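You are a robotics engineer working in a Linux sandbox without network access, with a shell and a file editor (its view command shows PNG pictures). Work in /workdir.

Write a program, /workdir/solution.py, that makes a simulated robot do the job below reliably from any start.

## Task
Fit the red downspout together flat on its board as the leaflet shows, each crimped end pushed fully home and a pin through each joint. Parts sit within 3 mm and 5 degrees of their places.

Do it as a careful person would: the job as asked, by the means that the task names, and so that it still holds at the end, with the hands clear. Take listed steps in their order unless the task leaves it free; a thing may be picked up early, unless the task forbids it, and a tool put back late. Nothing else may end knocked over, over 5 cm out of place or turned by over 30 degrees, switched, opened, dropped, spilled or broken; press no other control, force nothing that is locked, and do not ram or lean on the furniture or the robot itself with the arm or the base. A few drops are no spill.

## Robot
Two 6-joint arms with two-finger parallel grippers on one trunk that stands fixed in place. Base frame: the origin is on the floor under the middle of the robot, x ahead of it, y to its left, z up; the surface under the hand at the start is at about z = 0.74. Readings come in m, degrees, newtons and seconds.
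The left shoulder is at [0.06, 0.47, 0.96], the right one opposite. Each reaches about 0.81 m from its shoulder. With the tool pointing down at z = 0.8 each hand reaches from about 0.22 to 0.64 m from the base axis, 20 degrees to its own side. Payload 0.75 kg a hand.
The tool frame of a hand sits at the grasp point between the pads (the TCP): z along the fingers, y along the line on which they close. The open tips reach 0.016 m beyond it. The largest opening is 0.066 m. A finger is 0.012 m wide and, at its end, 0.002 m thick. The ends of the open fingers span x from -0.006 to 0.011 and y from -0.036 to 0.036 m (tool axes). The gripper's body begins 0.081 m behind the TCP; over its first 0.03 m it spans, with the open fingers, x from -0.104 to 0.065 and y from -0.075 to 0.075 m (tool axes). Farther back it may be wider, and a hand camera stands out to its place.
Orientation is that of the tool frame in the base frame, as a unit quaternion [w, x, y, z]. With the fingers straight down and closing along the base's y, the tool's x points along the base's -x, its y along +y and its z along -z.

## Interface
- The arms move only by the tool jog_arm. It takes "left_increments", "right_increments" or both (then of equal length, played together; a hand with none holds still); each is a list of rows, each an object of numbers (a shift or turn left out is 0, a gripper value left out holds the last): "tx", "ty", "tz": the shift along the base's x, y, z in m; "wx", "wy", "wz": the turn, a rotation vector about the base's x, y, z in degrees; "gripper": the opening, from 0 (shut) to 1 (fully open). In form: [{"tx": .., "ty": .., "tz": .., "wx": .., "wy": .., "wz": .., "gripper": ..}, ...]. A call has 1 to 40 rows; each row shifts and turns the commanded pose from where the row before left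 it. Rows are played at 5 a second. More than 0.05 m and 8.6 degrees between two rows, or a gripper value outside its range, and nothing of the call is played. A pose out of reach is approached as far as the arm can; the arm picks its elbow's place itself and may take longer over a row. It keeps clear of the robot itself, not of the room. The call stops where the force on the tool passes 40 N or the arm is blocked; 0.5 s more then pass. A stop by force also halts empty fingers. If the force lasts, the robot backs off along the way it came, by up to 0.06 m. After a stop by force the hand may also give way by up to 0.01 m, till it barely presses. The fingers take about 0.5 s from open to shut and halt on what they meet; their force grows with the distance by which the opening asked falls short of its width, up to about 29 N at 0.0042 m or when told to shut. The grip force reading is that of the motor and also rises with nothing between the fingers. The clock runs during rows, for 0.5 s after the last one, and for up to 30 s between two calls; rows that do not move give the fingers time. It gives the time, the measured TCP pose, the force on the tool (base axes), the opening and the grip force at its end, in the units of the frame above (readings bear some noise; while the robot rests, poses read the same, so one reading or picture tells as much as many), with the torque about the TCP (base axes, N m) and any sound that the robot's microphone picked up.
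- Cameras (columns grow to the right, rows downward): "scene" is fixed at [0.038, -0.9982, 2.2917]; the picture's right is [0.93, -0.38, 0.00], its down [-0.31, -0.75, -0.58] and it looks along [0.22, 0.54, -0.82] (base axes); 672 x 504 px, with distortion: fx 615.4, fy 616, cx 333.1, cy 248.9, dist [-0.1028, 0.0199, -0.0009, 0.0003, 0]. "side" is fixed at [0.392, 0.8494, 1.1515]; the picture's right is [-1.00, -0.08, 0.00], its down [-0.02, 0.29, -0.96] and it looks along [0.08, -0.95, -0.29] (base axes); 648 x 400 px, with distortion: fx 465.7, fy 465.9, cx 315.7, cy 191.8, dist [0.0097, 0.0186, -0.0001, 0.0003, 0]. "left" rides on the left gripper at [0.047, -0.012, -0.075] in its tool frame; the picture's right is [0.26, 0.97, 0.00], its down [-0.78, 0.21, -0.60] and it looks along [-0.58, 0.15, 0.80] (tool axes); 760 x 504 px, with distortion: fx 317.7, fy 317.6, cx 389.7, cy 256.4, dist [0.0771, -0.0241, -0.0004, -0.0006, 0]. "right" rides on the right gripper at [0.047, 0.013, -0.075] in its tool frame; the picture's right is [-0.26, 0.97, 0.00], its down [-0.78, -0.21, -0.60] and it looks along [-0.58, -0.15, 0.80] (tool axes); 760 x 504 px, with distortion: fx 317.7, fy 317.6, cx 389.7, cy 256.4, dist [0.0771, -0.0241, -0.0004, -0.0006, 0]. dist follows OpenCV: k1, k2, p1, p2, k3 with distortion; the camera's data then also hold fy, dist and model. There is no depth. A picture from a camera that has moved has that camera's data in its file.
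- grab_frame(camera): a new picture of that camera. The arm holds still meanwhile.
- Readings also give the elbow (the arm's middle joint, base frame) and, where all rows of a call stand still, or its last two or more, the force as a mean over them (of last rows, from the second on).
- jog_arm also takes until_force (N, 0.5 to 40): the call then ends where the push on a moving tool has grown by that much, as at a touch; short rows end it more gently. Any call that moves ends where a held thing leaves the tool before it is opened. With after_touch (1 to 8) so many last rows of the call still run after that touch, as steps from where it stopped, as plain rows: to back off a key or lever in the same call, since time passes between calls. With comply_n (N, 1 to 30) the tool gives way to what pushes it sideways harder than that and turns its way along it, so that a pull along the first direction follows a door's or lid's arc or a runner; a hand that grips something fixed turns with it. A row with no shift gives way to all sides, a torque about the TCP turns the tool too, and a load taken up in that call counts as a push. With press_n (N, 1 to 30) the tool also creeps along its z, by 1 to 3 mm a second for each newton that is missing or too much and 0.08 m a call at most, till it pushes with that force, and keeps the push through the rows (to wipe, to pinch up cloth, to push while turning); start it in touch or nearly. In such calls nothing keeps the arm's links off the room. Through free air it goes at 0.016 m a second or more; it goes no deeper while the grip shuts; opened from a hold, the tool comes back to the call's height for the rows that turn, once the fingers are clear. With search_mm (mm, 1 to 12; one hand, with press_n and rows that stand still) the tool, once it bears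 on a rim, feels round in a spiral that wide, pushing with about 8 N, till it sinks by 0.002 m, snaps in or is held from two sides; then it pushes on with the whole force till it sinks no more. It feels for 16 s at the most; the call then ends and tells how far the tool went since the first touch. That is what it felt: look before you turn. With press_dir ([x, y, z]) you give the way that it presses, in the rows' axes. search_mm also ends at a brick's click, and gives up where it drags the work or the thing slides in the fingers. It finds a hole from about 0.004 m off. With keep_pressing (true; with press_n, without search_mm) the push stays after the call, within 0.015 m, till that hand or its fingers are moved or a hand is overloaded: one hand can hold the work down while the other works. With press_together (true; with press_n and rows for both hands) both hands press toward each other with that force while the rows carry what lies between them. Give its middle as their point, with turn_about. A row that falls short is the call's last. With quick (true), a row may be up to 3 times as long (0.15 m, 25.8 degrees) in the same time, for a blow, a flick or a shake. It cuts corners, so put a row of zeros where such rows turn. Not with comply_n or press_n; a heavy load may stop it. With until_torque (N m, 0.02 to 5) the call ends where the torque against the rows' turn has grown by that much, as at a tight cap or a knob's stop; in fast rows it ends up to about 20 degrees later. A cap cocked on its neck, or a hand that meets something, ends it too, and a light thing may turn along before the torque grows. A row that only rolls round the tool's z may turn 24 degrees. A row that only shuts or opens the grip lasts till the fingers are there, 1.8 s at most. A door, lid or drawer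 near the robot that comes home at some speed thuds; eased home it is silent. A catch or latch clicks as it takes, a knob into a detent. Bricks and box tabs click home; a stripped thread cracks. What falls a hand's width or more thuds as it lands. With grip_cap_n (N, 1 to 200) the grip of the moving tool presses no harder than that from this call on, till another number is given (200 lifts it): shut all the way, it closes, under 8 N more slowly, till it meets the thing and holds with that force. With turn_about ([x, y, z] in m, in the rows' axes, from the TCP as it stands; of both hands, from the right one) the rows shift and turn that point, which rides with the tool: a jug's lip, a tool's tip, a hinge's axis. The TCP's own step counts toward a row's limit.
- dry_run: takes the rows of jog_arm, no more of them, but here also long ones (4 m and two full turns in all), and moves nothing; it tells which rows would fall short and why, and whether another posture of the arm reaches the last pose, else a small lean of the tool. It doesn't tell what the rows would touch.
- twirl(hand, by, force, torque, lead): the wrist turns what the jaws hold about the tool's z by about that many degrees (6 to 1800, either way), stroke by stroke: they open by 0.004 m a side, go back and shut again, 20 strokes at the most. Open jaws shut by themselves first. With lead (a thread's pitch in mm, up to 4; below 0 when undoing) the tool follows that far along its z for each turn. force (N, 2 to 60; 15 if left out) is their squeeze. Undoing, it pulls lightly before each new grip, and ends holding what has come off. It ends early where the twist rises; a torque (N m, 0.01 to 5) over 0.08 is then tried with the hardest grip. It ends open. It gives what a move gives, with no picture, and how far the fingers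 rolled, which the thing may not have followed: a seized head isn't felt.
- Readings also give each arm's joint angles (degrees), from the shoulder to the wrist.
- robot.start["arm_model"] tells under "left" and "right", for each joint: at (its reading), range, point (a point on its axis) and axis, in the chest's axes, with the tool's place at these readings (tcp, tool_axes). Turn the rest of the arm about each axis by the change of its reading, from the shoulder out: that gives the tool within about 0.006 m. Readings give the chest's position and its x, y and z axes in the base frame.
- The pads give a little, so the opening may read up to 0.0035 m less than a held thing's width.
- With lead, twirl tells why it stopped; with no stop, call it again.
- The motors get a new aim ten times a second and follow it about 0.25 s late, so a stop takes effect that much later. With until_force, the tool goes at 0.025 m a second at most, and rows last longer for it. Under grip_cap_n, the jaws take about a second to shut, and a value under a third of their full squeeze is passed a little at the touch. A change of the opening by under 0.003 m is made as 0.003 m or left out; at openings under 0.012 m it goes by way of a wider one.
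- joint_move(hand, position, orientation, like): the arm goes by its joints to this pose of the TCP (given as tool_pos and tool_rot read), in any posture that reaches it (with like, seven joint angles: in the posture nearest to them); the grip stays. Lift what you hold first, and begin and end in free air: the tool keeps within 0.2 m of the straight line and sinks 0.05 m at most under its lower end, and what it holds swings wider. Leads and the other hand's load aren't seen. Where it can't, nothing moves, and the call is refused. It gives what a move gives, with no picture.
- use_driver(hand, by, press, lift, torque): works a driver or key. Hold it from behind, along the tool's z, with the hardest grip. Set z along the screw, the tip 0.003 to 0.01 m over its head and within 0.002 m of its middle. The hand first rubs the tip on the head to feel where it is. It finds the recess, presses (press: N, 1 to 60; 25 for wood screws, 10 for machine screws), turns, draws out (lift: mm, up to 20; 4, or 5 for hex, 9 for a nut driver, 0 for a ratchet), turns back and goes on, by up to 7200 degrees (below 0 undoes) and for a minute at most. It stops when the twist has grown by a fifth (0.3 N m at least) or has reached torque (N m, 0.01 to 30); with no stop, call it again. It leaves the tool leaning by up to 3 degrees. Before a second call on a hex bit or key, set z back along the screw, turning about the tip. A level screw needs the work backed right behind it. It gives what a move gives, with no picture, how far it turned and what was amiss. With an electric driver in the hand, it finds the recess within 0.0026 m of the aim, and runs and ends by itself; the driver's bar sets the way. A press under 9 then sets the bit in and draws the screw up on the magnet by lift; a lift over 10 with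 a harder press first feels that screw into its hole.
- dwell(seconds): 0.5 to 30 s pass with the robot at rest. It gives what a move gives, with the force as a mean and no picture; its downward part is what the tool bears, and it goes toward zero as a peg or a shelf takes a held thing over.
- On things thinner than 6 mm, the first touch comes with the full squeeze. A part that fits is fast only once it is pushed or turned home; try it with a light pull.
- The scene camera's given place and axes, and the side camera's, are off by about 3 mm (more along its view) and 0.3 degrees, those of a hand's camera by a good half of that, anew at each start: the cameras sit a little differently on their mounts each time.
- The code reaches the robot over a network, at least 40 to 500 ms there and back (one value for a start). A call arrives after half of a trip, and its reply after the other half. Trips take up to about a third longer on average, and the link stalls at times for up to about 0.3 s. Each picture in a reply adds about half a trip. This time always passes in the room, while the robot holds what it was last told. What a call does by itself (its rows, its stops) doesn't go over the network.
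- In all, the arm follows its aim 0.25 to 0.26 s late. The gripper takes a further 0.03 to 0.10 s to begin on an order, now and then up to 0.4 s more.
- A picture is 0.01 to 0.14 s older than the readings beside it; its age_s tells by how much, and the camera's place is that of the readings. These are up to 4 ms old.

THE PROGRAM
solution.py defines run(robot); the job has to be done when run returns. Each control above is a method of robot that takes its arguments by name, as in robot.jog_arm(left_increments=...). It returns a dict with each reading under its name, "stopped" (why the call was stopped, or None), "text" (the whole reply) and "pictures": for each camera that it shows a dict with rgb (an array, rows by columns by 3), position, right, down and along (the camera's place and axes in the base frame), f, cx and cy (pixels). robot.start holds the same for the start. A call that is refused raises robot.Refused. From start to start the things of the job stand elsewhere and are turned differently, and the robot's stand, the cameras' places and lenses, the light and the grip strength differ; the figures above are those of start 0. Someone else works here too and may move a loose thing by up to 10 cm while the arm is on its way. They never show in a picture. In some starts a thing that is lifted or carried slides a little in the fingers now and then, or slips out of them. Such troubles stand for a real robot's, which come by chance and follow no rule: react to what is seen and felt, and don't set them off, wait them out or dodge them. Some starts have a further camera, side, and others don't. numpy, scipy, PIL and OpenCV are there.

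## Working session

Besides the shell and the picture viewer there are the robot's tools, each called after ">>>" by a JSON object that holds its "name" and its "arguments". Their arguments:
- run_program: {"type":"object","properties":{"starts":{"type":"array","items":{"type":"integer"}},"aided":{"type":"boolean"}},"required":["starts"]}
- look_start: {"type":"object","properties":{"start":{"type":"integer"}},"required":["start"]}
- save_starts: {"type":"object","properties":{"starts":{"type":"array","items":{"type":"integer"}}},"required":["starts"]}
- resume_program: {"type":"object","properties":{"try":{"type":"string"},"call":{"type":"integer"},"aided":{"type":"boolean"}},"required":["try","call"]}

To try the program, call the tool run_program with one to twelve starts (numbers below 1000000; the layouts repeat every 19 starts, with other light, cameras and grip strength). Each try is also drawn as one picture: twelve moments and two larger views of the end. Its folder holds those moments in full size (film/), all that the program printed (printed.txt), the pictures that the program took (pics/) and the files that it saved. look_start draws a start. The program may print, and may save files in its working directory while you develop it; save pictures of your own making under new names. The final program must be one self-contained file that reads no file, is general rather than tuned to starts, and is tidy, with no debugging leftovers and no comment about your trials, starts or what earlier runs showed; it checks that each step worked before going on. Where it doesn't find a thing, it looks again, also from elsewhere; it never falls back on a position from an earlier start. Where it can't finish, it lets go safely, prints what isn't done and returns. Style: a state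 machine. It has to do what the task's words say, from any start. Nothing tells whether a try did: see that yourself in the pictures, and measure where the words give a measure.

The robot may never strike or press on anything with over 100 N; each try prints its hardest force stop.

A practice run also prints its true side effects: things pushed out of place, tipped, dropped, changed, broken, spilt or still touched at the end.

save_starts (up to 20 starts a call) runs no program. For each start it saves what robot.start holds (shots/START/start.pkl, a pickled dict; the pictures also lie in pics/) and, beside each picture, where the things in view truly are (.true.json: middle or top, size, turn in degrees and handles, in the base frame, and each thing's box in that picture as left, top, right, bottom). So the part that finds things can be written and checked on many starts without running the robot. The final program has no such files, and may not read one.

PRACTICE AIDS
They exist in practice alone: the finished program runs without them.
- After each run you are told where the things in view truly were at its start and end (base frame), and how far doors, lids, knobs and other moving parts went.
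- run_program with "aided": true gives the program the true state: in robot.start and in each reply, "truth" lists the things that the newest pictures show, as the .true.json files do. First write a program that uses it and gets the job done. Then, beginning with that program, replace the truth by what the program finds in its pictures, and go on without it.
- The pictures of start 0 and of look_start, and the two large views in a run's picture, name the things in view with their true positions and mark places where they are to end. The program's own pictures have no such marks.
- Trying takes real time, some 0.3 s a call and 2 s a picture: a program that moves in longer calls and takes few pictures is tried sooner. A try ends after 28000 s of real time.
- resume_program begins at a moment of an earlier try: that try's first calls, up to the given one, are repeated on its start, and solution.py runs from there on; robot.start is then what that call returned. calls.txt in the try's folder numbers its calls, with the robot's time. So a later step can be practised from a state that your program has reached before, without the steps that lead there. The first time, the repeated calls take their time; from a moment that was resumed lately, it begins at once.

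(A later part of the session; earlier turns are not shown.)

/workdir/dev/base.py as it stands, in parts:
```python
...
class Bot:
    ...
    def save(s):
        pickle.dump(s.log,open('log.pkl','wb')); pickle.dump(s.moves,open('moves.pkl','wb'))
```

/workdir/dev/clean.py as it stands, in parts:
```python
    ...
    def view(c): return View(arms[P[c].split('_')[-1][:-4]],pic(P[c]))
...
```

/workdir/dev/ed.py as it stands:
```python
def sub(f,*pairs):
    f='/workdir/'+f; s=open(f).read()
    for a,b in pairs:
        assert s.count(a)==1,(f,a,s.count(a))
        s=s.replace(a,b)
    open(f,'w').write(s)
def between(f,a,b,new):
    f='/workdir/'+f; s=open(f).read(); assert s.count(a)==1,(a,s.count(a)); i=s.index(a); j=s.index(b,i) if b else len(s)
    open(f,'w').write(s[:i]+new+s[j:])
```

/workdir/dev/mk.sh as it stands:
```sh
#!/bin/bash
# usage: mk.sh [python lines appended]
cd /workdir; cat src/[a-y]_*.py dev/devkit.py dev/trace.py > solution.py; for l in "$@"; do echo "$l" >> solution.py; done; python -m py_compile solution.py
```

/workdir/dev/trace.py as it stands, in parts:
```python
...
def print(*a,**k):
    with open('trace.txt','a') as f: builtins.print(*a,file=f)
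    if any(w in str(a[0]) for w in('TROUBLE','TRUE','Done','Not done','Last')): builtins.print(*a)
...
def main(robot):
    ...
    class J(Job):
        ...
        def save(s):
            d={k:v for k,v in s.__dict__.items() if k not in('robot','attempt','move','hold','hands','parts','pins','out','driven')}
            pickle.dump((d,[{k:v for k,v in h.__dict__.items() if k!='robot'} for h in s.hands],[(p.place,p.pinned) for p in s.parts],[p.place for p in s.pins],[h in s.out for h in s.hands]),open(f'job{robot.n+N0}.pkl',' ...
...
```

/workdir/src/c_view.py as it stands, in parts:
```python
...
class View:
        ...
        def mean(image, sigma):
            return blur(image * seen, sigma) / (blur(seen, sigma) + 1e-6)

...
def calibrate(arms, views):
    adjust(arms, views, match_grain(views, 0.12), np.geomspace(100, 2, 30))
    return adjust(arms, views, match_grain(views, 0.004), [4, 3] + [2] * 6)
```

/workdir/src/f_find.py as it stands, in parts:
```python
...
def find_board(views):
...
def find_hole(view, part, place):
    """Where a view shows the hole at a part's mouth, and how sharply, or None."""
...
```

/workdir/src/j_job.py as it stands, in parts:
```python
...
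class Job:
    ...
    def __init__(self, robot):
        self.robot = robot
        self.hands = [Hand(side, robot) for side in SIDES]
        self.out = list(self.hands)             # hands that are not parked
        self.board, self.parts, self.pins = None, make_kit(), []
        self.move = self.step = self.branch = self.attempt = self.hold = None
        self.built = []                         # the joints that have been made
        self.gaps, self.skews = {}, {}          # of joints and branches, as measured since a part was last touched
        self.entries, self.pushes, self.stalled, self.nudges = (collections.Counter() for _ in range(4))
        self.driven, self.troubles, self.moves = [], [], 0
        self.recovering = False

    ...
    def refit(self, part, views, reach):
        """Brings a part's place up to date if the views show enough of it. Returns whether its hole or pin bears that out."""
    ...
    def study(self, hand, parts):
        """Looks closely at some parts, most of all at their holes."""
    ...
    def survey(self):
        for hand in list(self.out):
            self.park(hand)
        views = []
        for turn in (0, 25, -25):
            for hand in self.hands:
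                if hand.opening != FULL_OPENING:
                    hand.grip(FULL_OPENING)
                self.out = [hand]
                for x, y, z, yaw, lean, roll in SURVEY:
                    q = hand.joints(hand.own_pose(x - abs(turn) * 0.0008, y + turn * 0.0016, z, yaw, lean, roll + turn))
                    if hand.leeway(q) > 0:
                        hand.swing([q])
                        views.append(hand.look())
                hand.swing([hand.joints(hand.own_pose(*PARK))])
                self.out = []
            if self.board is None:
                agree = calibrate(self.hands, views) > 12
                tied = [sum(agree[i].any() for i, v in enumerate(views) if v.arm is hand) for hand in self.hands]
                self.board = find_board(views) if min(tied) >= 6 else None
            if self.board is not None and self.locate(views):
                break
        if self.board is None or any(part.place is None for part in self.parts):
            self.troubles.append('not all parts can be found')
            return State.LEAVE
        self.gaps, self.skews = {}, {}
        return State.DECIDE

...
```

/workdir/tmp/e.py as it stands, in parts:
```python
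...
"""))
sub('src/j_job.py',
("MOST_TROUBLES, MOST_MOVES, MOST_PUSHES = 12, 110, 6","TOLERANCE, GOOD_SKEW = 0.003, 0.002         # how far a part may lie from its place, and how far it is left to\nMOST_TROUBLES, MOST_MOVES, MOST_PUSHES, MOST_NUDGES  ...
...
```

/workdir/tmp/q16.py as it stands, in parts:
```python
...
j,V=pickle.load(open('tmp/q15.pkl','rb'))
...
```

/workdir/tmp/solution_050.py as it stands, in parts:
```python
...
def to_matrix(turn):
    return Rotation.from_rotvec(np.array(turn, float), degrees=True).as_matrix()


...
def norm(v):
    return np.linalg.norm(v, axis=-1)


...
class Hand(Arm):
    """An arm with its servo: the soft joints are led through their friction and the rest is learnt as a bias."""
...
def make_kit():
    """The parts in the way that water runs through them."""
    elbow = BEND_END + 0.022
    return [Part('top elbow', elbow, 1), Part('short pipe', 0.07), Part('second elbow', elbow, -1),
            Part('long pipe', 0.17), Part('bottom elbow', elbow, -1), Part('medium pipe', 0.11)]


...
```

View /workdir/runs/050_start226/film.png

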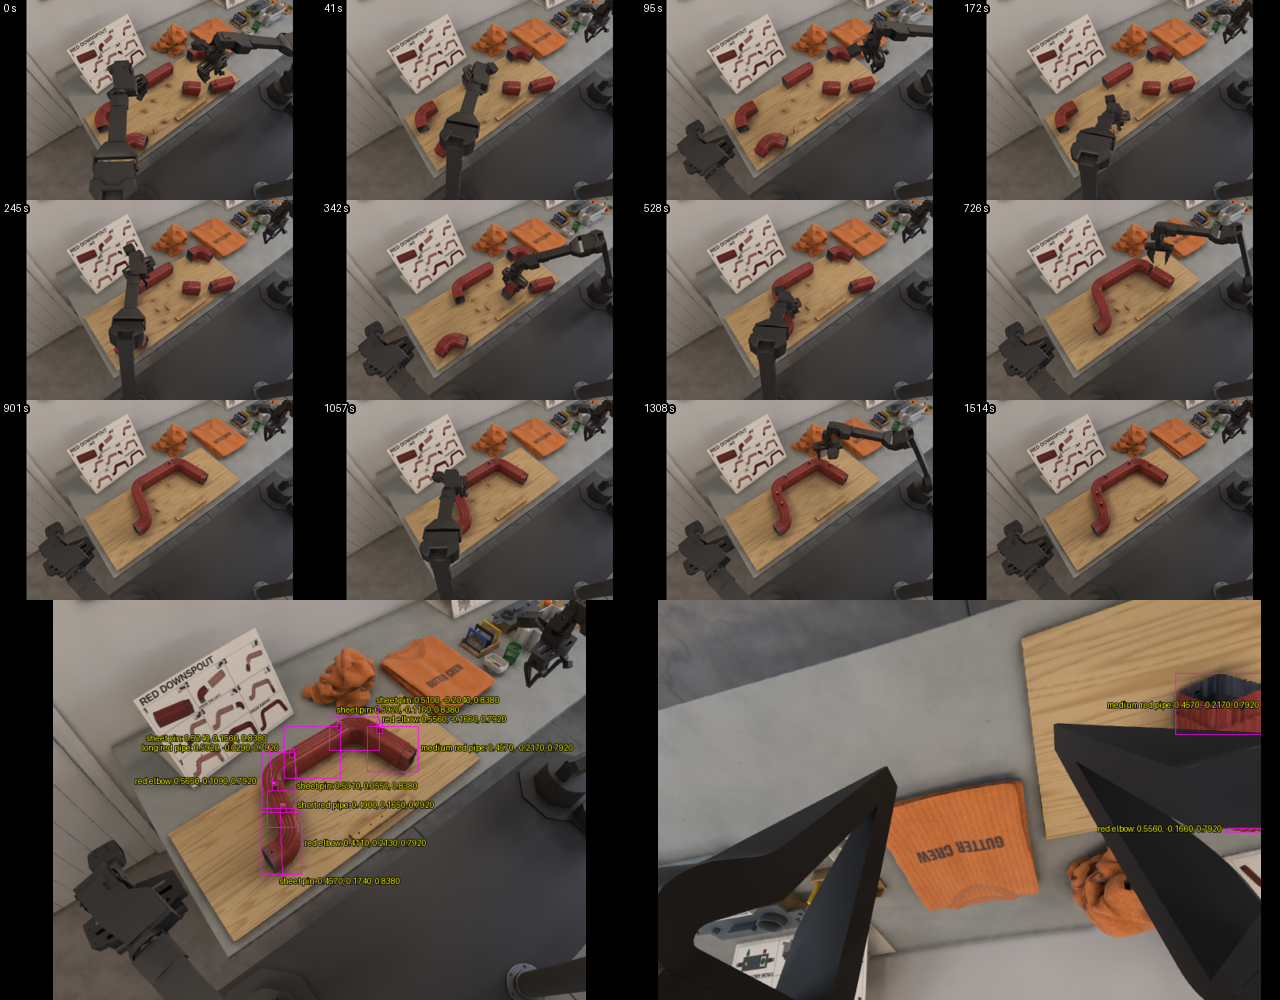

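```bash
cd /workdir && for d in runs/*/; do n=$(ls $d/pics 2>/dev/null | wc -l); [ $n -gt 0 ] && echo -n "$d:$n "; done; echo; nproc; cat src/c_view.py; grep -n "def pin_top" -A28 src/f_find.py; grep -n "def viewpoints" -A34 src/*.py | cut -d- -f3- 
```

```text
runs/002_start2/:1 
2
# ---------------------------------------------------------------- pictures and calibration

BOARD_Z = 0.752                       # heights are counted so that the board's top lies here
AREA = np.array([[0.2, -0.64], [0.76, 0.64]])


def grid(area, step, z):
    x, y = np.meshgrid(np.arange(area[0][0], area[1][0], step), np.arange(area[0][1], area[1][1], step), indexing='ij')
    return np.stack([x, y, np.full_like(x, z)], -1)


def blur(image, sigma):
    return cv2.GaussianBlur(image, (0, 0), sigma)


def erode(mask, size):
    return cv2.erode(mask.astype(np.uint8), np.ones((size, size), np.uint8), borderValue=0) > 0


def dilate(mask, size):
    return cv2.dilate(mask.astype(np.uint8), np.ones((size, size), np.uint8)) > 0


class View:
    """A picture from a hand's camera, with the camera's true pose."""

    def __init__(self, arm, picture):
        self.arm, self.rgb = arm, picture['rgb']
        self.lens = np.array([[picture['f'], 0, picture['cx']], [0, picture.get('fy', picture['f']), picture['cy']], [0, 0, 1]])
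        self.dist = np.array(picture.get('dist', np.zeros(5)), float)
        axes = Rotation.from_matrix(np.array([picture[k] for k in ('right', 'down', 'along')]).T).as_matrix()
        r = axes @ arm.mount[1].T
        self.q = arm.read_joints((picture['position'] - r @ arm.mount[0], r))
        self.place, self.axes = arm.camera_pose(self.q)
        smooth = np.log(blur(self.rgb.astype(np.float32), 1.0) + 2)
        redness, yellowness, bright = smooth[..., 0] - smooth[..., 1], smooth[..., 1] - smooth[..., 2], smooth[..., 1] > np.log(45)
        tan = (redness > 0.03) & (redness < np.minimum(0.42, yellowness + 0.05)) & (yellowness > 0.18) & bright
        if tan.sum() > 8000:
            arm.tint = np.median(redness[tan]), np.median(yellowness[tan]), np.median(smooth[tan, 0])
        redness, yellowness, light = redness - arm.tint[0], yellowness - arm.tint[1], smooth[..., 0] - arm.tint[2]
        self.yellowness = yellowness.astype(np.float16)
        self.orange = (redness > 0.16) & (yellowness > 0.11) & (light > -1.3)
        light[self.fingers()] = -np.inf         # they mirror the colours round them
        self.wood = (redness > -0.15) & (redness < np.minimum(0.2, yellowness + 0.14)) & (yellowness > -0.12) & bright & (light > -np.inf)
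        self.red = (redness - yellowness > 0.35) & (redness > 0.1) & (light > -1.6)
        self.open = ~self.red & (light > -0.6)
        self.glare = self.open & (blur(self.red.astype(np.float32), 4) > 0.3) & ~self.wood
        self.lit = ~dilate(erode(self.red, 9), 9) & (light > -1.2)                  # thin red is a reflection
        self.ground = self.wood | self.open & (redness < -0.1) & ~erode(dilate(self.red, 15), 15)       # thin grey is a glint
        self.edge = None

    def project(self, points):
        """Pixels of points; those behind or far beside the camera land outside the picture."""
        c = (points - self.place) @ self.axes
        depth = np.maximum(c[..., 2], 1e-4)
        x, y = c[..., 0] / depth, c[..., 1] / depth
        r2 = np.minimum(x * x + y * y, 2.6)
        k1, k2, p1, p2, k3 = self.dist
        f = 1 + r2 * (k1 + r2 * (k2 + r2 * k3))
        u = x * f + 2 * p1 * x * y + p2 * (r2 + 2 * x * x)
        v = y * f + 2 * p2 * x * y + p1 * (r2 + 2 * y * y)
        return np.stack([self.lens[0, 0] * u + self.lens[0, 2], self.lens[1, 1] * v + self.lens[1, 2]], -1)

    def fingers(self):
        """The pixels that the hand's own fingers may cover."""
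        mask, (p, r) = np.zeros(self.rgb.shape[:2], np.uint8), self.arm.true_pose(self.q)
        depth, across, outer = combinations(np.linspace(0, 1, 6), [-1, 1], [0, 1])
        finger = np.c_[0.0025 + across * (0.008 + 0.017 * depth), self.arm.width / 2 - 0.0005 + outer * (0.004 + 0.026 * depth),
                       0.017 - 0.076 * depth]
        for side in (-1, 1):
            cv2.fillConvexPoly(mask, cv2.convexHull(self.project(p + finger * [1, side, 1] @ r.T).astype(np.int32)), 1)
        return mask > 0

    def sample(self, image, points, outside=0.0):
        uv = np.clip(self.project(points), -1e4, 1e4).astype(np.float32)
        flat = uv.reshape(-1, uv.shape[-2], 2)
        out = cv2.remap(np.asarray(image, np.float32), flat, None, cv2.INTER_LINEAR, borderValue=(outside,) * 4)
        return out.reshape(uv.shape[:-1] + image.shape[2:])

    def outline(self):
        """Rays along which red meets the board or the table: origins, runs for a unit of height, and a pixel's angle."""
        if self.edge is None:
            _, patches, sizes, _ = cv2.connectedComponentsWithStats(self.ground.astype(np.uint8))
            ground = self.ground & (sizes[patches, cv2.CC_STAT_AREA] > 3000)        # small patches show through a pipe, or are glints
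            red = blur(self.red.astype(np.float32), 1.5)
            v, u = np.nonzero(self.red & ~erode(self.red, 3))
            out = -np.stack([g[v, u] for g in np.gradient(red)[::-1]], 1)
            steep = np.linalg.norm(out, axis=1)
            out, uv = out / (steep[:, None] + 1e-9), np.c_[u, v].astype(float)

            def beside(image, by):
                return cv2.remap(np.asarray(image, np.float32), (uv + out * by).astype(np.float32)[None, :32000], None, cv2.INTER_LINEAR)[0]

            keep = np.flatnonzero((steep[:32000] > 0.15) & (beside(ground, 3) > 0.5) & (beside(ground, 5) > 0.5)) if len(uv) else []
            rays = cv2.undistortPoints(np.r_[[[0, 0]], (uv + 1.14 * out)[keep]][:, None], self.lens, self.dist)[1:, 0]
            rays = np.c_[rays, np.ones(len(rays))] @ self.axes.T
            rays = rays[rays[:, 2] < -0.3 * np.linalg.norm(rays, axis=1)]
            self.edge = self.place + 0 * rays, rays / rays[:, 2:], np.full(len(rays), 1 / self.lens[0, 0])
        return self.edge

    def grain(self):
        """Marks in the board's wood grain: places, descriptions, rays and how sharply each is fixed."""
        step, area, wood = 0.001, AREA, erode(self.wood, 5)
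        for spacing in (8 * step, step):
            points = grid(area, spacing, BOARD_Z)
            footprint = ((points - self.place)**2).sum(-1) / (self.place[2] - BOARD_Z) / self.lens[0, 0]
            seen = (self.sample(wood, points) > 0.99) & (footprint < 0.003)
            if not seen.any():
                return None
            area = points[seen][:, :2].min(0) - 0.016, points[seen][:, :2].max(0) + 0.016
        seen = seen.astype(np.float32)
        shade = self.sample(np.log(self.rgb.astype(np.float32).sum(2) + 3), points)

        def mean(image, sigma):
            return blur(image * seen, sigma) / (blur(seen, sigma) + 1e-6)

        band = mean(shade, 1) - mean(shade, 6)
        band = np.clip(band / np.sqrt(mean(band * band, 14) + 0.004**2), -2.5, 2.5) * seen
        image = (128 + 50 * band).astype(np.uint8)
        sift = cv2.SIFT_create(contrastThreshold=0.03, edgeThreshold=30)
        found = {k.pt: k for k in sift.detect(image, erode(seen, 9).astype(np.uint8)) if k.size < 20}
        marks = [cv2.KeyPoint(*k.pt, k.size, 0, k.response, k.octave) for k in found.values()]
        if len(marks) < 20:
            return None
        marks, looks = sift.compute(image, marks)
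        cell = np.array([k.pt[::-1] for k in marks])
        places = np.c_[points[0, 0, :2] + (cell - 0.25) * step, np.full(len(cell), BOARD_Z)]
        gx, gy = np.gradient(blur(band, 1))
        i, j = cell.round().astype(int).T
        tensor = np.stack([blur(g, 3)[i, j] for g in (gx * gx, gx * gy, gx * gy, gy * gy)], -1).reshape(-1, 2, 2)
        tensor = tensor / np.trace(tensor, axis1=1, axis2=2)[:, None, None] + 0.04 * np.eye(2)
        spread = np.array([0.0002 + 0.00004 * k.size for k in marks]) + 0.1 * footprint[i, j]
        return places, looks, (places - self.place) @ self.axes, tensor / spread[:, None, None]**2


def match_grain(views, reach):
    """Pairs of marks that show the same spot of the board: views, rays and weight of each."""
    grains = [(i, g) for i, g in enumerate(v.grain() for v in views) if g is not None]
    pairs = []
    for n, (i, a) in enumerate(grains):
        for j, b in grains[:n]:
            cost = (a[1]**2).sum(1)[:, None] + (b[1]**2).sum(1) - 2 * a[1] @ b[1].T
            gap = np.hypot(a[0][:, None, 0] - b[0][:, 0], a[0][:, None, 1] - b[0][:, 1])
            cost[gap > max(reach, 0.04)] = 1e9
            rows, best = np.arange(len(cost)), cost.argmin(1)
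            two = np.partition(cost, 1, axis=1)
            good = (two[:, 0] < 0.6 * two[:, 1]) & (two[:, 0] < 9e4) & (cost.argmin(0)[best] == rows) & (gap[rows, best] < reach)
            if good.sum() >= 12:
                pairs.append((i, j, a[2][good], b[2][best[good]], (a[3][good] + b[3][best[good]]) / 4))
    return pairs


def board_hits(view, rays):
    """Where rays meet the board, and how that changes with a shift and turn of the camera."""
    r = rays @ view.axes.T
    d = r * ((BOARD_Z - view.place[2]) / r[:, 2])[:, None]
    g = np.zeros((len(r), 2, 3))
    g[:, 0, 0] = g[:, 1, 1] = 1
    g[:, :, 2] = -r[:, :2] / r[:, 2:]
    return (view.place + d)[:, :2], np.concatenate([g, np.radians(np.cross(d[:, None], g))], 2)


def adjust(arms, views, pairs, scales):
    """Fits the arms' errors so that all views agree on the grain. Returns each view's agreeing marks."""
    size, count = len(ERROR_SPREAD), len(views)
    spread = np.r_[np.tile(ERROR_SPREAD, len(arms)), np.tile([0.0002] * 3 + [0.03] * 3, count)]
    x = np.r_[np.concatenate([a.errors for a in arms]), np.zeros(6 * count)]
    for scale in scales:
        chain = np.zeros((6 * count, len(x)))
        for i, view in enumerate(views):
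            first, own = size * arms.index(view.arm), size * len(arms) + 6 * i
            p, r = view.arm.camera_pose(view.q)
            for k, nudge in enumerate(np.diag(ERROR_SPREAD * 0.01)):
                p2, r2 = view.arm.camera_pose(view.q, view.arm.errors + nudge)
                chain[6 * i:6 * i + 6, first + k] = np.r_[p2 - p, to_turn(r2 @ r.T)] / nudge[k]
            chain[6 * i:6 * i + 6, own:own + 6] = np.eye(6)
            view.place, view.axes = p + x[own:own + 3], to_matrix(x[own + 3:own + 6]) @ r
        normal, pull, agree = np.zeros((6 * count, 6 * count)), np.zeros(6 * count), np.zeros((count, count))
        for i, j, rays_i, rays_j, weight in pairs:
            (a, da), (b, db) = board_hits(views[i], rays_i), board_hits(views[j], rays_j)
            miss = np.einsum('ni,nij,nj->n', a - b, weight, a - b)
            slope = np.concatenate([da, -db], 2)
            weighed = weight @ slope / ((1 + miss / scale**2)**2 * scale**2)[:, None, None]
            at = np.r_[6 * i:6 * i + 6, 6 * j:6 * j + 6]
            normal[np.ix_(at, at)] += np.einsum('nia,nib->ab', weighed, slope)
            pull[at] += np.einsum('nia,ni->a', weighed, b - a)
            agree[i, j] = agree[j, i] = (miss < 4).sum()
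        information = chain.T @ normal @ chain + np.diag(spread**-2)
        x += np.linalg.solve(information, chain.T @ pull - x / spread**2)
        for k, arm in enumerate(arms):
            arm.errors = x[size * k:size * k + size].copy()
    return agree


def calibrate(arms, views):
    adjust(arms, views, match_grain(views, 0.12), np.geomspace(100, 2, 30))
    return adjust(arms, views, match_grain(views, 0.004), [4, 3] + [2] * 6)


304:def pin_top(views, part):
305-    """The top of the pin in a part's hole, by all the views that show it, or None."""
306-    spots = [spot for spot in (find_button(view, part) for view in views) if spot is not None]
307-    return np.median(spots, 0) if spots else None
308-
309-
310-def gap_in_view(view, mouth):
311-    """The width of the dark line that a view shows before a part's mouth; None if that is out of sight."""
312-    step, sight = 0.0003, view.place - to_world(mouth.place, [0, 0, TOP_Z])
313-    points = to_world(mouth.place, grid([[-0.011, -0.014], [0.0081, 0.0141]], step, TOP_Z - 0.0005))
314-    if sight[2] < 0.55 * norm(sight) or norm(sight) > 0.3 or view.sample(view.red | view.lit, points[[0, -1]]).mean() < 0.95:
315-        return None
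316-    patch = view.sample(view.rgb[..., 0], points)
317-    level = np.minimum(np.median(patch[:12], axis=0), np.median(patch[-12:], axis=0))
318-    dark = np.median(1 - patch / (level + 1), axis=1)
319-    return np.clip(dark[10:-10] - 0.04, 0, None).sum() * step / 0.55
320-
321-
322-def dark_line(views, mouth):
323-    """The width of the gap before a part's mouth, by all the views that show it, or None."""
324-    widths = [width for width in (gap_in_view(view, mouth) for view in views) if width is not None]
325-    return np.median(widths) if widths else None
326-
327-
src/i_route.py:48:def viewpoints(hand, spots, weights, world, count):
    """Joint angles for up to count pictures, from different sides, that together show some spots best."""
    middle = weights @ spots / weights.sum()
    aims = [middle] + [(middle + spots[k]) / 2 for k in ((spots - middle)[:, :2] @ along(np.arange(0, 360, 90))[:, :2].T).argmax(0)]
    yaw, lean, roll, far, aim = combinations(heading(middle - hand.shoulder) + np.array([-35, 0, 35]), [-18, 0, 18, 35, 50],
                                             range(-150, 180, 30), [0.17, 0.22, 0.28], range(len(aims)))
    r = attitude(yaw, lean, roll)
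    sight = r @ hand.mount[1] @ [0, -0.43, 0.9]
    p = np.array(aims)[aim.astype(int)] - sight * far[:, None] - r @ hand.mount[0]
    q = hand.joints((p, r))
    good = np.flatnonzero(hand.leeway(q) > 3)
    good = good[headroom(hand, (p[good], r[good]), FULL_OPENING) > 0.003]
    good = good[hand_room(hand, (p[good], r[good]), FULL_OPENING, world) > 0.03]
    q, sight, shown = q[good], sight[good], in_sight(hand, (p[good], r[good]), spots)
    chosen, seen, fresh, last = [], 0.0, np.ones(len(q), bool), hand.goal
    while len(chosen) < count and fresh.any():
        score = np.sqrt(seen + shown) @ weights / weights.sum() - 0.0006 * np.abs(q - last).max(1)
        k = np.where(fresh, score, -np.inf).argmax()
        chosen.append(q[k])
        seen, last = seen + shown[k], q[k]
        fresh &= sight @ sight[k] < np.cos(np.radians(14))
    return chosen
```

```bash
cd /workdir && ls -l --time-style=full-iso tmp/solution_050.py runs/050_start222/ | cut -c30-; grep -n "def find_hole" -A22 src/f_find.py; grep -n "def find_button" -A24 src/f_find.py; grep -n "ERROR_SPREAD =" -B3 -A3 src/b_arm.py
python - <<'E'
import sys; sys.path.insert(0,'dev')
from ed import sub
sub('src/c_view.py',
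("""            view.place, view.axes = p + x[own:own + 3], to_matrix(x[own + 3:own + 6]) @ r
""","""            view.place, view.axes, view.edge = p + x[own:own + 3], to_matrix(x[own + 3:own + 6]) @ r, None
"""))
sub('src/j_job.py',
("""        self.board, self.parts, self.pins = None, make_kit(), []
""","""        self.board, self.parts, self.pins = None, make_kit(), []
        self.overview = []                      # the views by which the arms were calibrated
"""),
("""                self.board = find_board(views) if min(tied) >= 6 else None
""","""                self.board, self.overview = find_board(views) if min(tied) >= 6 else None, list(views)
"""))
E
cat > tmp/hook_cal.py <<'E'
def dump_views(name,views,**kw):
    pickle.dump(([(v.arm.side,v.q,v.place,v.axes,v.n,v.width) for v in views],kw),open(name,'wb'))
_look=Hand.look
def look(s):
    v=_look(s); v.n=s.robot.n; v.width=s.width; return v
Hand.look=look
def EXPERIMENT(j,robot):
    j.survey(); j.save(); views=[]; P=[j.parts[i] for i in (2,3,4,5)]
    for hand,idx in ((j.hands[0],[2]),(j.hands[0],[3]),(j.hands[1],[3]),(j.hands[1],[4]),(j.hands[1],[5])):
        views+=j.study(hand,[j.parts[i] for i in idx])
    def rep(tag):
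        out=[]
        for p in P:
            s=np.array([h[0][:2] for h in (find_hole(v,p,p.place) for v in views) if h]); out.append('%d:%.2f'%(len(s),1e3*np.sqrt(((s-s.mean(0))**2).sum()/max(len(s)-1,1))) if len(s) else '-')
        print('TRUE',tag,*out)
    rep('before'); dump_views('views.pkl',j.overview+views,n=len(j.overview)); t=time.process_time(); old=[(v.place,v.axes) for v in views]
    agree=calibrate(j.hands,j.overview+views); t=time.process_time()-t
    for p in P: j.refit(p,views,.004)
    rep('after %.0fs'%t); print('TRUE ties',agree[len(j.overview):].sum(1).astype(int),'moved',np.array([1e3*norm(v.place-o[0]) for v,o in zip(views,old)]).round(1))
E
bash dev/mk.sh "$(cat tmp/hook_cal.py)"
```

```text
13 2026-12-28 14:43:14.477427812 +0000 tmp/solution_050.py



135 1970-01-01 00:00:00.000000000 +0000 calls.txt
548 1970-01-01 00:00:00.000000000 +0000 film.png
209 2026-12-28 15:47:20.303949900 +0000 printed.txt
413 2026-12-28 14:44:18.846013646 +0000 solution.py
55:def find_hole(view, part, place):
56-    """Where a view shows the hole at a part's mouth, and how sharply, or None."""
57-    step, middle = 0.0004, part.hole(place)
58-    sight = view.place - middle
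59-    pixel = np.linalg.norm(sight) / view.lens[0, 0]
60-    if sight[2] < 0.5 * np.linalg.norm(sight) or pixel > 0.0012:
61-        return None
62-    points = to_world(place, grid([[-0.014, -0.008], [0.0141, 0.0081]], step, HOLE_Z) + [HOLE_INSET, 0, 0])
63-    if view.sample(view.red, points).mean() < 0.4 or view.sample(np.ones(view.red.shape), points).min() < 1:
64-        return None
65-    patch = view.sample(view.rgb, points)
66-    ribs = np.median(patch, axis=0)
67-    dark = 1 - patch[..., 0] / (ribs[..., 0] + 1)
68-    wood = (patch[..., 1] - patch[..., 2] - ribs[..., 1] + ribs[..., 2]) / (ribs[..., 0] + 1) * 3
69-    odd = np.clip(np.maximum(dark, wood) / 0.5, 0, 1)
70-    x, y = np.mgrid[-13:14, -13:14] * step
71-    radius = np.hypot(x, y)
72-    disc = radius < HOLE_RADIUS
73-    ring = ((radius > HOLE_RADIUS + 0.001) & (radius < 0.0053)) * np.where(np.abs(x) < 0.002, 5, 1)     # a seam runs on sideways
74-    score = cv2.filter2D(odd, -1, disc / disc.sum() - ring / ring.sum(), borderType=cv2.BORDER_REPLICATE)[10:-10, 9:-9]
75-    if score.max() < 0.45:
76-        return None
77-    spot = points[10:-10, 9:-9].reshape(-1, 3)[score.argmax()]
282:def find_button(view, part):
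283-    """Where a view from above shows the top of the pin in a part's hole, a grey button in an orange ring, or None."""
284-    step, middle = 0.0005, part.button()
285-    sight = view.place - middle
286-    if sight[2] < 0.72 * norm(sight):
287-        return None
288-    points = grid([middle[:2] - 0.022, middle[:2] + 0.0221], step, BUTTON_Z)
289-    radius = np.hypot(*np.mgrid[-13:14, -13:14]) * step
290-    ring, disc = (radius > 0.0035) & (radius < PIN_RADIUS), radius < 0.0025
291-    score = cv2.filter2D(view.sample(view.orange, points - UP * PIN_BUTTON), -1, ring / ring.sum())
292-    score *= cv2.filter2D(view.sample(~view.orange & ~view.red, points), -1, disc / disc.sum())
293-    if score.max() < 0.35:
294-        return None
295-    spot, blue = points.reshape(-1, 3)[score.argmax()], view.sample(view.rgb[..., 2], points)
296-    for _ in range(2):
297-        near, rim = norm(points - spot) < 0.0042, norm(points - spot) > 0.0034
298-        low, high = np.median(blue[near & rim]), blue[near].max()
299-        weight = near * np.clip((blue - low) / (high - low + 1) - 0.5, 1e-6, 0.25)
300-        spot = np.tensordot(weight, points, 2) / weight.sum()
301-    return spot
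302-
303-
304-def pin_top(views, part):
305-    """The top of the pin in a part's hole, by all the views that show it, or None."""
306-    spots = [spot for spot in (find_button(view, part) for view in views) if spot is not None]
10-CAMERA_PLACE = np.array([0.04715, -0.01248, -0.07538])     # on the left hand, in tool axes
11-CAMERA_AXES = np.array([[0.2557, 0.9668, 0.0], [-0.7757, 0.2052, -0.5968], [-0.577, 0.1526, 0.8024]]).T
12-# Spread of the errors of an arm: joint zeros, base shift, base tilt, camera shift, camera turn.
13:ERROR_SPREAD = np.array([2.0] * 6 + [0.004, 0.004, 0.01] + [0.25] * 2 + [0.002] * 3 + [0.2] * 3)
14-
15-
16-class Arm:
```

>>> {"name": "run_program", "arguments": {"starts": [217,219,225,226], "aided": true}}

```text
start 217: the program crashed; ended at 103 s after 48 calls; force stops 0; side effects: none; picture: runs/051_start217/film.png
truly, at the start (base frame, m): red elbow middle [0.407, 0.292, 0.792], turned -19.0 degrees; short red pipe middle [0.461, -0.189, 0.792], turned 103.0 degrees; red elbow middle [0.584, 0.293, 0.792], turned -15.0 degrees; long red pipe middle [0.635, -0.089, 0.792], turned -90.0 degrees; red elbow middle [0.599, -0.41, 0.792], turned -90.0 degrees; medium red pipe middle [0.358, -0.433, 0.792], turned 122.0 degrees; sheet pin middle [0.568, -0.009, 0.758], turned -173.0 degrees; sheet pin middle [0.56, -0.1, 0.758], turned 101.0 degrees; sheet pin middle [0.385, -0.055, 0.758], turned -6.0 degrees; sheet pin middle [0.534, 0.121, 0.758], turned -165.0 degrees; sheet pin middle [0.421, -0.044, 0.758], turned 113.0 degrees; downspout kit board middle [0.5, -0.05, 0.755], turned -90.0 degrees
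truly, at the end (base frame, m): red elbow middle [0.407, 0.292, 0.792], turned -19.0 degrees; short red pipe middle [0.461, -0.189, 0.792], turned 103.0 degrees; red elbow middle [0.584, 0.293, 0.792], turned -15.0 degrees; long red pipe middle [0.635, -0.089, 0.792], turned -90.0 degrees; red elbow middle [0.599, -0.41, 0.792], turned -90.0 degrees; medium red pipe middle [0.358, -0.433, 0.792], turned 122.0 degrees; sheet pin middle [0.568, -0.009, 0.758], turned -173.0 degrees; sheet pin middle [0.56, -0.1, 0.758], turned 101.0 degrees; sheet pin middle [0.385, -0.055, 0.758], turned -6.0 degrees; sheet pin middle [0.534, 0.121, 0.758], turned -165.0 degrees; sheet pin middle [0.421, -0.044, 0.758], turned 113.0 degrees
Traceback (most recent call last):
  File "solution.py", line 2238, in run
    try: main(robot)
         ~~~~^^^^^^^
  File "solution.py", line 2371, in main
    if EXPERIMENT: return EXPERIMENT(j,robot)
                          ~~~~~~~~~~^^^^^^^^^
  File "solution.py", line 2389, in EXPERIMENT
    j.survey(); j.save(); views=[]; P=[j.parts[i] for i in (2,3,4,5)]
                ~~~~~~^^
  File "solution.py", line 2364, in save
    pickle.dump((d,[{k:v for k,v in h.__dict__.items() if k!='robot'} for h in s.hands],[(p.place,p.pinned) for p in s.parts],[p.place for p in s.pins],[h in s.out for h in s.hands]),open(f'job{robot.n+N0}.pkl','wb'))
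    ~~~~~~~~~~~^^^^^^^^^^^^^^^^^^^^^^^^^^^^^^^^^^^^^^^^^^^^^^^^^^^^^^^^^^^^^^^^^^^^^^^^^^^^^^^^^^^^^^^^^^^^^^^^^^^^^^^^^^^^^^^^^^^^^^^^^^^^^^^^^^^^^^^^^^^^^^^^^^^^^^^^^^^^^^^^^^^^^^^^^^^^^^^^^^^^^^^^^^^^^^^^^^^^^^^^^^
_pickle.PicklingError: Can't pickle <class '<run_path>.View'>: import of module '<run_path>' failed

start 219: the program crashed; ended at 110 s after 48 calls; force stops 0; side effects: none; picture: runs/051_start219/film.png
truly, at the start (base frame, m): red elbow middle [0.396, 0.31, 0.792], turned -90.0 degrees; short red pipe middle [0.531, -0.015, 0.792], turned -29.0 degrees; red elbow middle [0.584, 0.293, 0.792], turned -15.0 degrees; long red pipe middle [0.635, -0.089, 0.792], turned -90.0 degrees; red elbow middle [0.599, -0.41, 0.792], turned -90.0 degrees; medium red pipe middle [0.395, -0.402, 0.792], turned -100.0 degrees; sheet pin middle [0.419, 0.154, 0.758], turned 36.0 degrees; sheet pin middle [0.475, 0.169, 0.758], turned 151.0 degrees; sheet pin middle [0.384, 0.008, 0.758], turned 70.0 degrees; sheet pin middle [0.579, -0.134, 0.758], turned 175.0 degrees; sheet pin middle [0.405, -0.129, 0.758], turned -88.0 degrees; downspout kit board middle [0.5, -0.05, 0.755], turned -90.0 degrees
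truly, at the end (base frame, m): red elbow middle [0.396, 0.31, 0.792], turned -90.0 degrees; short red pipe middle [0.531, -0.015, 0.792], turned -29.0 degrees; red elbow middle [0.584, 0.293, 0.792], turned -15.0 degrees; long red pipe middle [0.635, -0.089, 0.792], turned -90.0 degrees; red elbow middle [0.599, -0.41, 0.792], turned -90.0 degrees; medium red pipe middle [0.395, -0.402, 0.792], turned -100.0 degrees; sheet pin middle [0.419, 0.154, 0.758], turned 36.0 degrees; sheet pin middle [0.475, 0.169, 0.758], turned 151.0 degrees; sheet pin middle [0.384, 0.008, 0.758], turned 70.0 degrees; sheet pin middle [0.579, -0.134, 0.758], turned 175.0 degrees; sheet pin middle [0.405, -0.129, 0.758], turned -88.0 degrees
Traceback (most recent call last):
  File "solution.py", line 2238, in run
    try: main(robot)
         ~~~~^^^^^^^
  File "solution.py", line 2371, in main
    if EXPERIMENT: return EXPERIMENT(j,robot)
                          ~~~~~~~~~~^^^^^^^^^
  File "solution.py", line 2389, in EXPERIMENT
    j.survey(); j.save(); views=[]; P=[j.parts[i] for i in (2,3,4,5)]
                ~~~~~~^^
  File "solution.py", line 2364, in save
    pickle.dump((d,[{k:v for k,v in h.__dict__.items() if k!='robot'} for h in s.hands],[(p.place,p.pinned) for p in s.parts],[p.place for p in s.pins],[h in s.out for h in s.hands]),open(f'job{robot.n+N0}.pkl','wb'))
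    ~~~~~~~~~~~^^^^^^^^^^^^^^^^^^^^^^^^^^^^^^^^^^^^^^^^^^^^^^^^^^^^^^^^^^^^^^^^^^^^^^^^^^^^^^^^^^^^^^^^^^^^^^^^^^^^^^^^^^^^^^^^^^^^^^^^^^^^^^^^^^^^^^^^^^^^^^^^^^^^^^^^^^^^^^^^^^^^^^^^^^^^^^^^^^^^^^^^^^^^^^^^^^^^^^^^^^
_pickle.PicklingError: Can't pickle <class '<run_path>.View'>: import of module '<run_path>' failed

start 225: the program crashed; ended at 100 s after 48 calls; force stops 0; side effects: none; picture: runs/051_start225/film.png
truly, at the start (base frame, m): red elbow middle [0.342, 0.368, 0.792], turned -62.0 degrees; short red pipe middle [0.444, 0.121, 0.792], turned -38.0 degrees; red elbow middle [0.532, 0.398, 0.792], turned -15.0 degrees; long red pipe middle [0.582, 0.016, 0.792], turned -90.0 degrees; red elbow middle [0.544, -0.305, 0.792], turned -90.0 degrees; medium red pipe middle [0.359, -0.224, 0.792], turned -52.0 degrees; sheet pin middle [0.522, -0.072, 0.758], turned -36.0 degrees; sheet pin middle [0.515, 0.21, 0.758], turned 162.0 degrees; sheet pin middle [0.365, 0.191, 0.758], turned 15.0 degrees; sheet pin middle [0.474, 0.203, 0.758], turned -137.0 degrees; sheet pin middle [0.338, -0.013, 0.758], turned -147.0 degrees; downspout kit board middle [0.447, 0.055, 0.755], turned -90.0 degrees
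truly, at the end (base frame, m): red elbow middle [0.342, 0.368, 0.792], turned -62.0 degrees; short red pipe middle [0.444, 0.121, 0.792], turned -38.0 degrees; red elbow middle [0.532, 0.398, 0.792], turned -15.0 degrees; long red pipe middle [0.582, 0.016, 0.792], turned -90.0 degrees; red elbow middle [0.544, -0.305, 0.792], turned -90.0 degrees; medium red pipe middle [0.359, -0.224, 0.792], turned -52.0 degrees; sheet pin middle [0.522, -0.072, 0.758], turned -36.0 degrees; sheet pin middle [0.515, 0.21, 0.758], turned 162.0 degrees; sheet pin middle [0.365, 0.191, 0.758], turned 15.0 degrees; sheet pin middle [0.474, 0.203, 0.758], turned -137.0 degrees; sheet pin middle [0.338, -0.013, 0.758], turned -147.0 degrees
Traceback (most recent call last):
  File "solution.py", line 2238, in run
    try: main(robot)
         ~~~~^^^^^^^
  File "solution.py", line 2371, in main
    if EXPERIMENT: return EXPERIMENT(j,robot)
                          ~~~~~~~~~~^^^^^^^^^
  File "solution.py", line 2389, in EXPERIMENT
    j.survey(); j.save(); views=[]; P=[j.parts[i] for i in (2,3,4,5)]
                ~~~~~~^^
  File "solution.py", line 2364, in save
    pickle.dump((d,[{k:v for k,v in h.__dict__.items() if k!='robot'} for h in s.hands],[(p.place,p.pinned) for p in s.parts],[p.place for p in s.pins],[h in s.out for h in s.hands]),open(f'job{robot.n+N0}.pkl','wb'))
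    ~~~~~~~~~~~^^^^^^^^^^^^^^^^^^^^^^^^^^^^^^^^^^^^^^^^^^^^^^^^^^^^^^^^^^^^^^^^^^^^^^^^^^^^^^^^^^^^^^^^^^^^^^^^^^^^^^^^^^^^^^^^^^^^^^^^^^^^^^^^^^^^^^^^^^^^^^^^^^^^^^^^^^^^^^^^^^^^^^^^^^^^^^^^^^^^^^^^^^^^^^^^^^^^^^^^^^
_pickle.PicklingError: Can't pickle <class '<run_path>.View'>: import of module '<run_path>' failed

start 226: the program crashed; ended at 100 s after 48 calls; force stops 0; side effects: none; picture: runs/051_start226/film.png
truly, at the start (base frame, m): red elbow middle [0.316, 0.333, 0.792], turned 36.0 degrees; short red pipe middle [0.398, -0.125, 0.792], turned 48.0 degrees; red elbow middle [0.529, 0.351, 0.792], turned -14.0 degrees; long red pipe middle [0.588, -0.03, 0.792], turned -89.0 degrees; red elbow middle [0.558, -0.352, 0.792], turned -89.0 degrees; medium red pipe middle [0.308, -0.283, 0.792], turned 70.0 degrees; sheet pin middle [0.339, 0.115, 0.758], turned -45.0 degrees; sheet pin middle [0.328, 0.185, 0.758], turned -114.0 degrees; sheet pin middle [0.51, -0.051, 0.758], turned 124.0 degrees; sheet pin middle [0.478, 0.085, 0.758], turned 129.0 degrees; sheet pin middle [0.457, 0.168, 0.758], turned -46.0 degrees; downspout kit board middle [0.452, 0.007, 0.755], turned -89.0 degrees
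truly, at the end (base frame, m): red elbow middle [0.316, 0.333, 0.792], turned 36.0 degrees; short red pipe middle [0.398, -0.125, 0.792], turned 48.0 degrees; red elbow middle [0.529, 0.351, 0.792], turned -14.0 degrees; long red pipe middle [0.588, -0.03, 0.792], turned -89.0 degrees; red elbow middle [0.558, -0.352, 0.792], turned -89.0 degrees; medium red pipe middle [0.308, -0.283, 0.792], turned 70.0 degrees; sheet pin middle [0.339, 0.115, 0.758], turned -45.0 degrees; sheet pin middle [0.328, 0.185, 0.758], turned -114.0 degrees; sheet pin middle [0.51, -0.051, 0.758], turned 124.0 degrees; sheet pin middle [0.478, 0.085, 0.758], turned 129.0 degrees; sheet pin middle [0.457, 0.168, 0.758], turned -46.0 degrees
Traceback (most recent call last):
  File "solution.py", line 2238, in run
    try: main(robot)
         ~~~~^^^^^^^
  File "solution.py", line 2371, in main
    if EXPERIMENT: return EXPERIMENT(j,robot)
                          ~~~~~~~~~~^^^^^^^^^
  File "solution.py", line 2389, in EXPERIMENT
    j.survey(); j.save(); views=[]; P=[j.parts[i] for i in (2,3,4,5)]
                ~~~~~~^^
  File "solution.py", line 2364, in save
    pickle.dump((d,[{k:v for k,v in h.__dict__.items() if k!='robot'} for h in s.hands],[(p.place,p.pinned) for p in s.parts],[p.place for p in s.pins],[h in s.out for h in s.hands]),open(f'job{robot.n+N0}.pkl','wb'))
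    ~~~~~~~~~~~^^^^^^^^^^^^^^^^^^^^^^^^^^^^^^^^^^^^^^^^^^^^^^^^^^^^^^^^^^^^^^^^^^^^^^^^^^^^^^^^^^^^^^^^^^^^^^^^^^^^^^^^^^^^^^^^^^^^^^^^^^^^^^^^^^^^^^^^^^^^^^^^^^^^^^^^^^^^^^^^^^^^^^^^^^^^^^^^^^^^^^^^^^^^^^^^^^^^^^^^^^
_pickle.PicklingError: Can't pickle <class '<run_path>.View'>: import of module '<run_path>' failed
```

```bash
cd /workdir && sed -i "s/if k not in('robot','attempt'/if k not in('overview','robot','attempt'/" dev/trace.py && bash dev/mk.sh "$(cat tmp/hook_cal.py)"
```

```text
(no output)
```

>>> {"name": "run_program", "arguments": {"starts": [225,226], "aided": true}}

```text
start 225: the program ran to its end; ended at 182 s after 70 calls; force stops 0; side effects: none; picture: runs/052_start225/film.png
truly, at the start (base frame, m): red elbow middle [0.342, 0.368, 0.792], turned -62.0 degrees; short red pipe middle [0.444, 0.121, 0.792], turned -38.0 degrees; red elbow middle [0.532, 0.398, 0.792], turned -15.0 degrees; long red pipe middle [0.582, 0.016, 0.792], turned -90.0 degrees; red elbow middle [0.544, -0.305, 0.792], turned -90.0 degrees; medium red pipe middle [0.359, -0.224, 0.792], turned -52.0 degrees; sheet pin middle [0.522, -0.072, 0.758], turned -36.0 degrees; sheet pin middle [0.515, 0.21, 0.758], turned 162.0 degrees; sheet pin middle [0.365, 0.191, 0.758], turned 15.0 degrees; sheet pin middle [0.474, 0.203, 0.758], turned -137.0 degrees; sheet pin middle [0.338, -0.013, 0.758], turned -147.0 degrees; downspout kit board middle [0.447, 0.055, 0.755], turned -90.0 degrees
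truly, at the end (base frame, m): red elbow middle [0.342, 0.368, 0.792], turned -62.0 degrees; short red pipe middle [0.444, 0.121, 0.792], turned -38.0 degrees; red elbow middle [0.532, 0.398, 0.792], turned -15.0 degrees; long red pipe middle [0.582, 0.016, 0.792], turned -90.0 degrees; red elbow middle [0.544, -0.305, 0.792], turned -90.0 degrees; medium red pipe middle [0.359, -0.224, 0.792], turned -52.0 degrees; sheet pin middle [0.522, -0.072, 0.758], turned -36.0 degrees; sheet pin middle [0.515, 0.21, 0.758], turned 162.0 degrees; sheet pin middle [0.365, 0.191, 0.758], turned 15.0 degrees; sheet pin middle [0.474, 0.203, 0.758], turned -137.0 degrees; sheet pin middle [0.338, -0.013, 0.758], turned -147.0 degrees; downspout kit board middle [0.447, 0.055, 0.755], turned -90.0 degrees; orange crew t-shirt middle [0.783, -0.253, 0.784], its own corners (two of the hem, then the upper outer ends) [[0.877, -0.245, 0.743], [0.773, -0.272, 0.742], [0.864, -0.124, 0.752], [0.852, -0.312, 0.741]], the middle of its top edge [0.673, -0.221, 0.744], 12% lying open
TRUE before 1:0.00 4:0.71 1:0.00 2:0.20
TRUE after 27s 1:0.00 4:0.58 1:0.00 2:0.10
TRUE ties [  80  100  891 1869  644 1872  312  243 1939 1511] moved [0.6 0.5 0.4 0.7 0.2 0.4 0.5 0.4 0.3 0.2]

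start 226: the program ran to its end; ended at 181 s after 70 calls; force stops 0; side effects: none; picture: runs/052_start226/film.png
truly, at the start (base frame, m): red elbow middle [0.316, 0.333, 0.792], turned 36.0 degrees; short red pipe middle [0.398, -0.125, 0.792], turned 48.0 degrees; red elbow middle [0.529, 0.351, 0.792], turned -14.0 degrees; long red pipe middle [0.588, -0.03, 0.792], turned -89.0 degrees; red elbow middle [0.558, -0.352, 0.792], turned -89.0 degrees; medium red pipe middle [0.308, -0.283, 0.792], turned 70.0 degrees; sheet pin middle [0.339, 0.115, 0.758], turned -45.0 degrees; sheet pin middle [0.328, 0.185, 0.758], turned -114.0 degrees; sheet pin middle [0.51, -0.051, 0.758], turned 124.0 degrees; sheet pin middle [0.478, 0.085, 0.758], turned 129.0 degrees; sheet pin middle [0.457, 0.168, 0.758], turned -46.0 degrees; downspout kit board middle [0.452, 0.007, 0.755], turned -89.0 degrees
truly, at the end (base frame, m): red elbow middle [0.316, 0.333, 0.792], turned 36.0 degrees; short red pipe middle [0.398, -0.125, 0.792], turned 48.0 degrees; red elbow middle [0.529, 0.351, 0.792], turned -14.0 degrees; long red pipe middle [0.588, -0.03, 0.792], turned -89.0 degrees; red elbow middle [0.558, -0.352, 0.792], turned -89.0 degrees; medium red pipe middle [0.308, -0.283, 0.792], turned 70.0 degrees; sheet pin middle [0.339, 0.115, 0.758], turned -45.0 degrees; sheet pin middle [0.328, 0.185, 0.758], turned -114.0 degrees; sheet pin middle [0.51, -0.051, 0.758], turned 124.0 degrees; sheet pin middle [0.478, 0.085, 0.758], turned 129.0 degrees; sheet pin middle [0.457, 0.168, 0.758], turned -46.0 degrees; downspout kit board middle [0.452, 0.007, 0.755], turned -89.0 degrees
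TRUE before 1:0.00 4:0.42 2:0.48 2:0.59
TRUE after 23s 1:0.00 4:0.42 2:0.22 2:0.42
TRUE ties [ 107  336  380 2596 1881 2068 1022 1176  150   82] moved [0.5 0.3 0.5 0.6 0.5 0.5 0.6 0.4 0.4 0.6]
```

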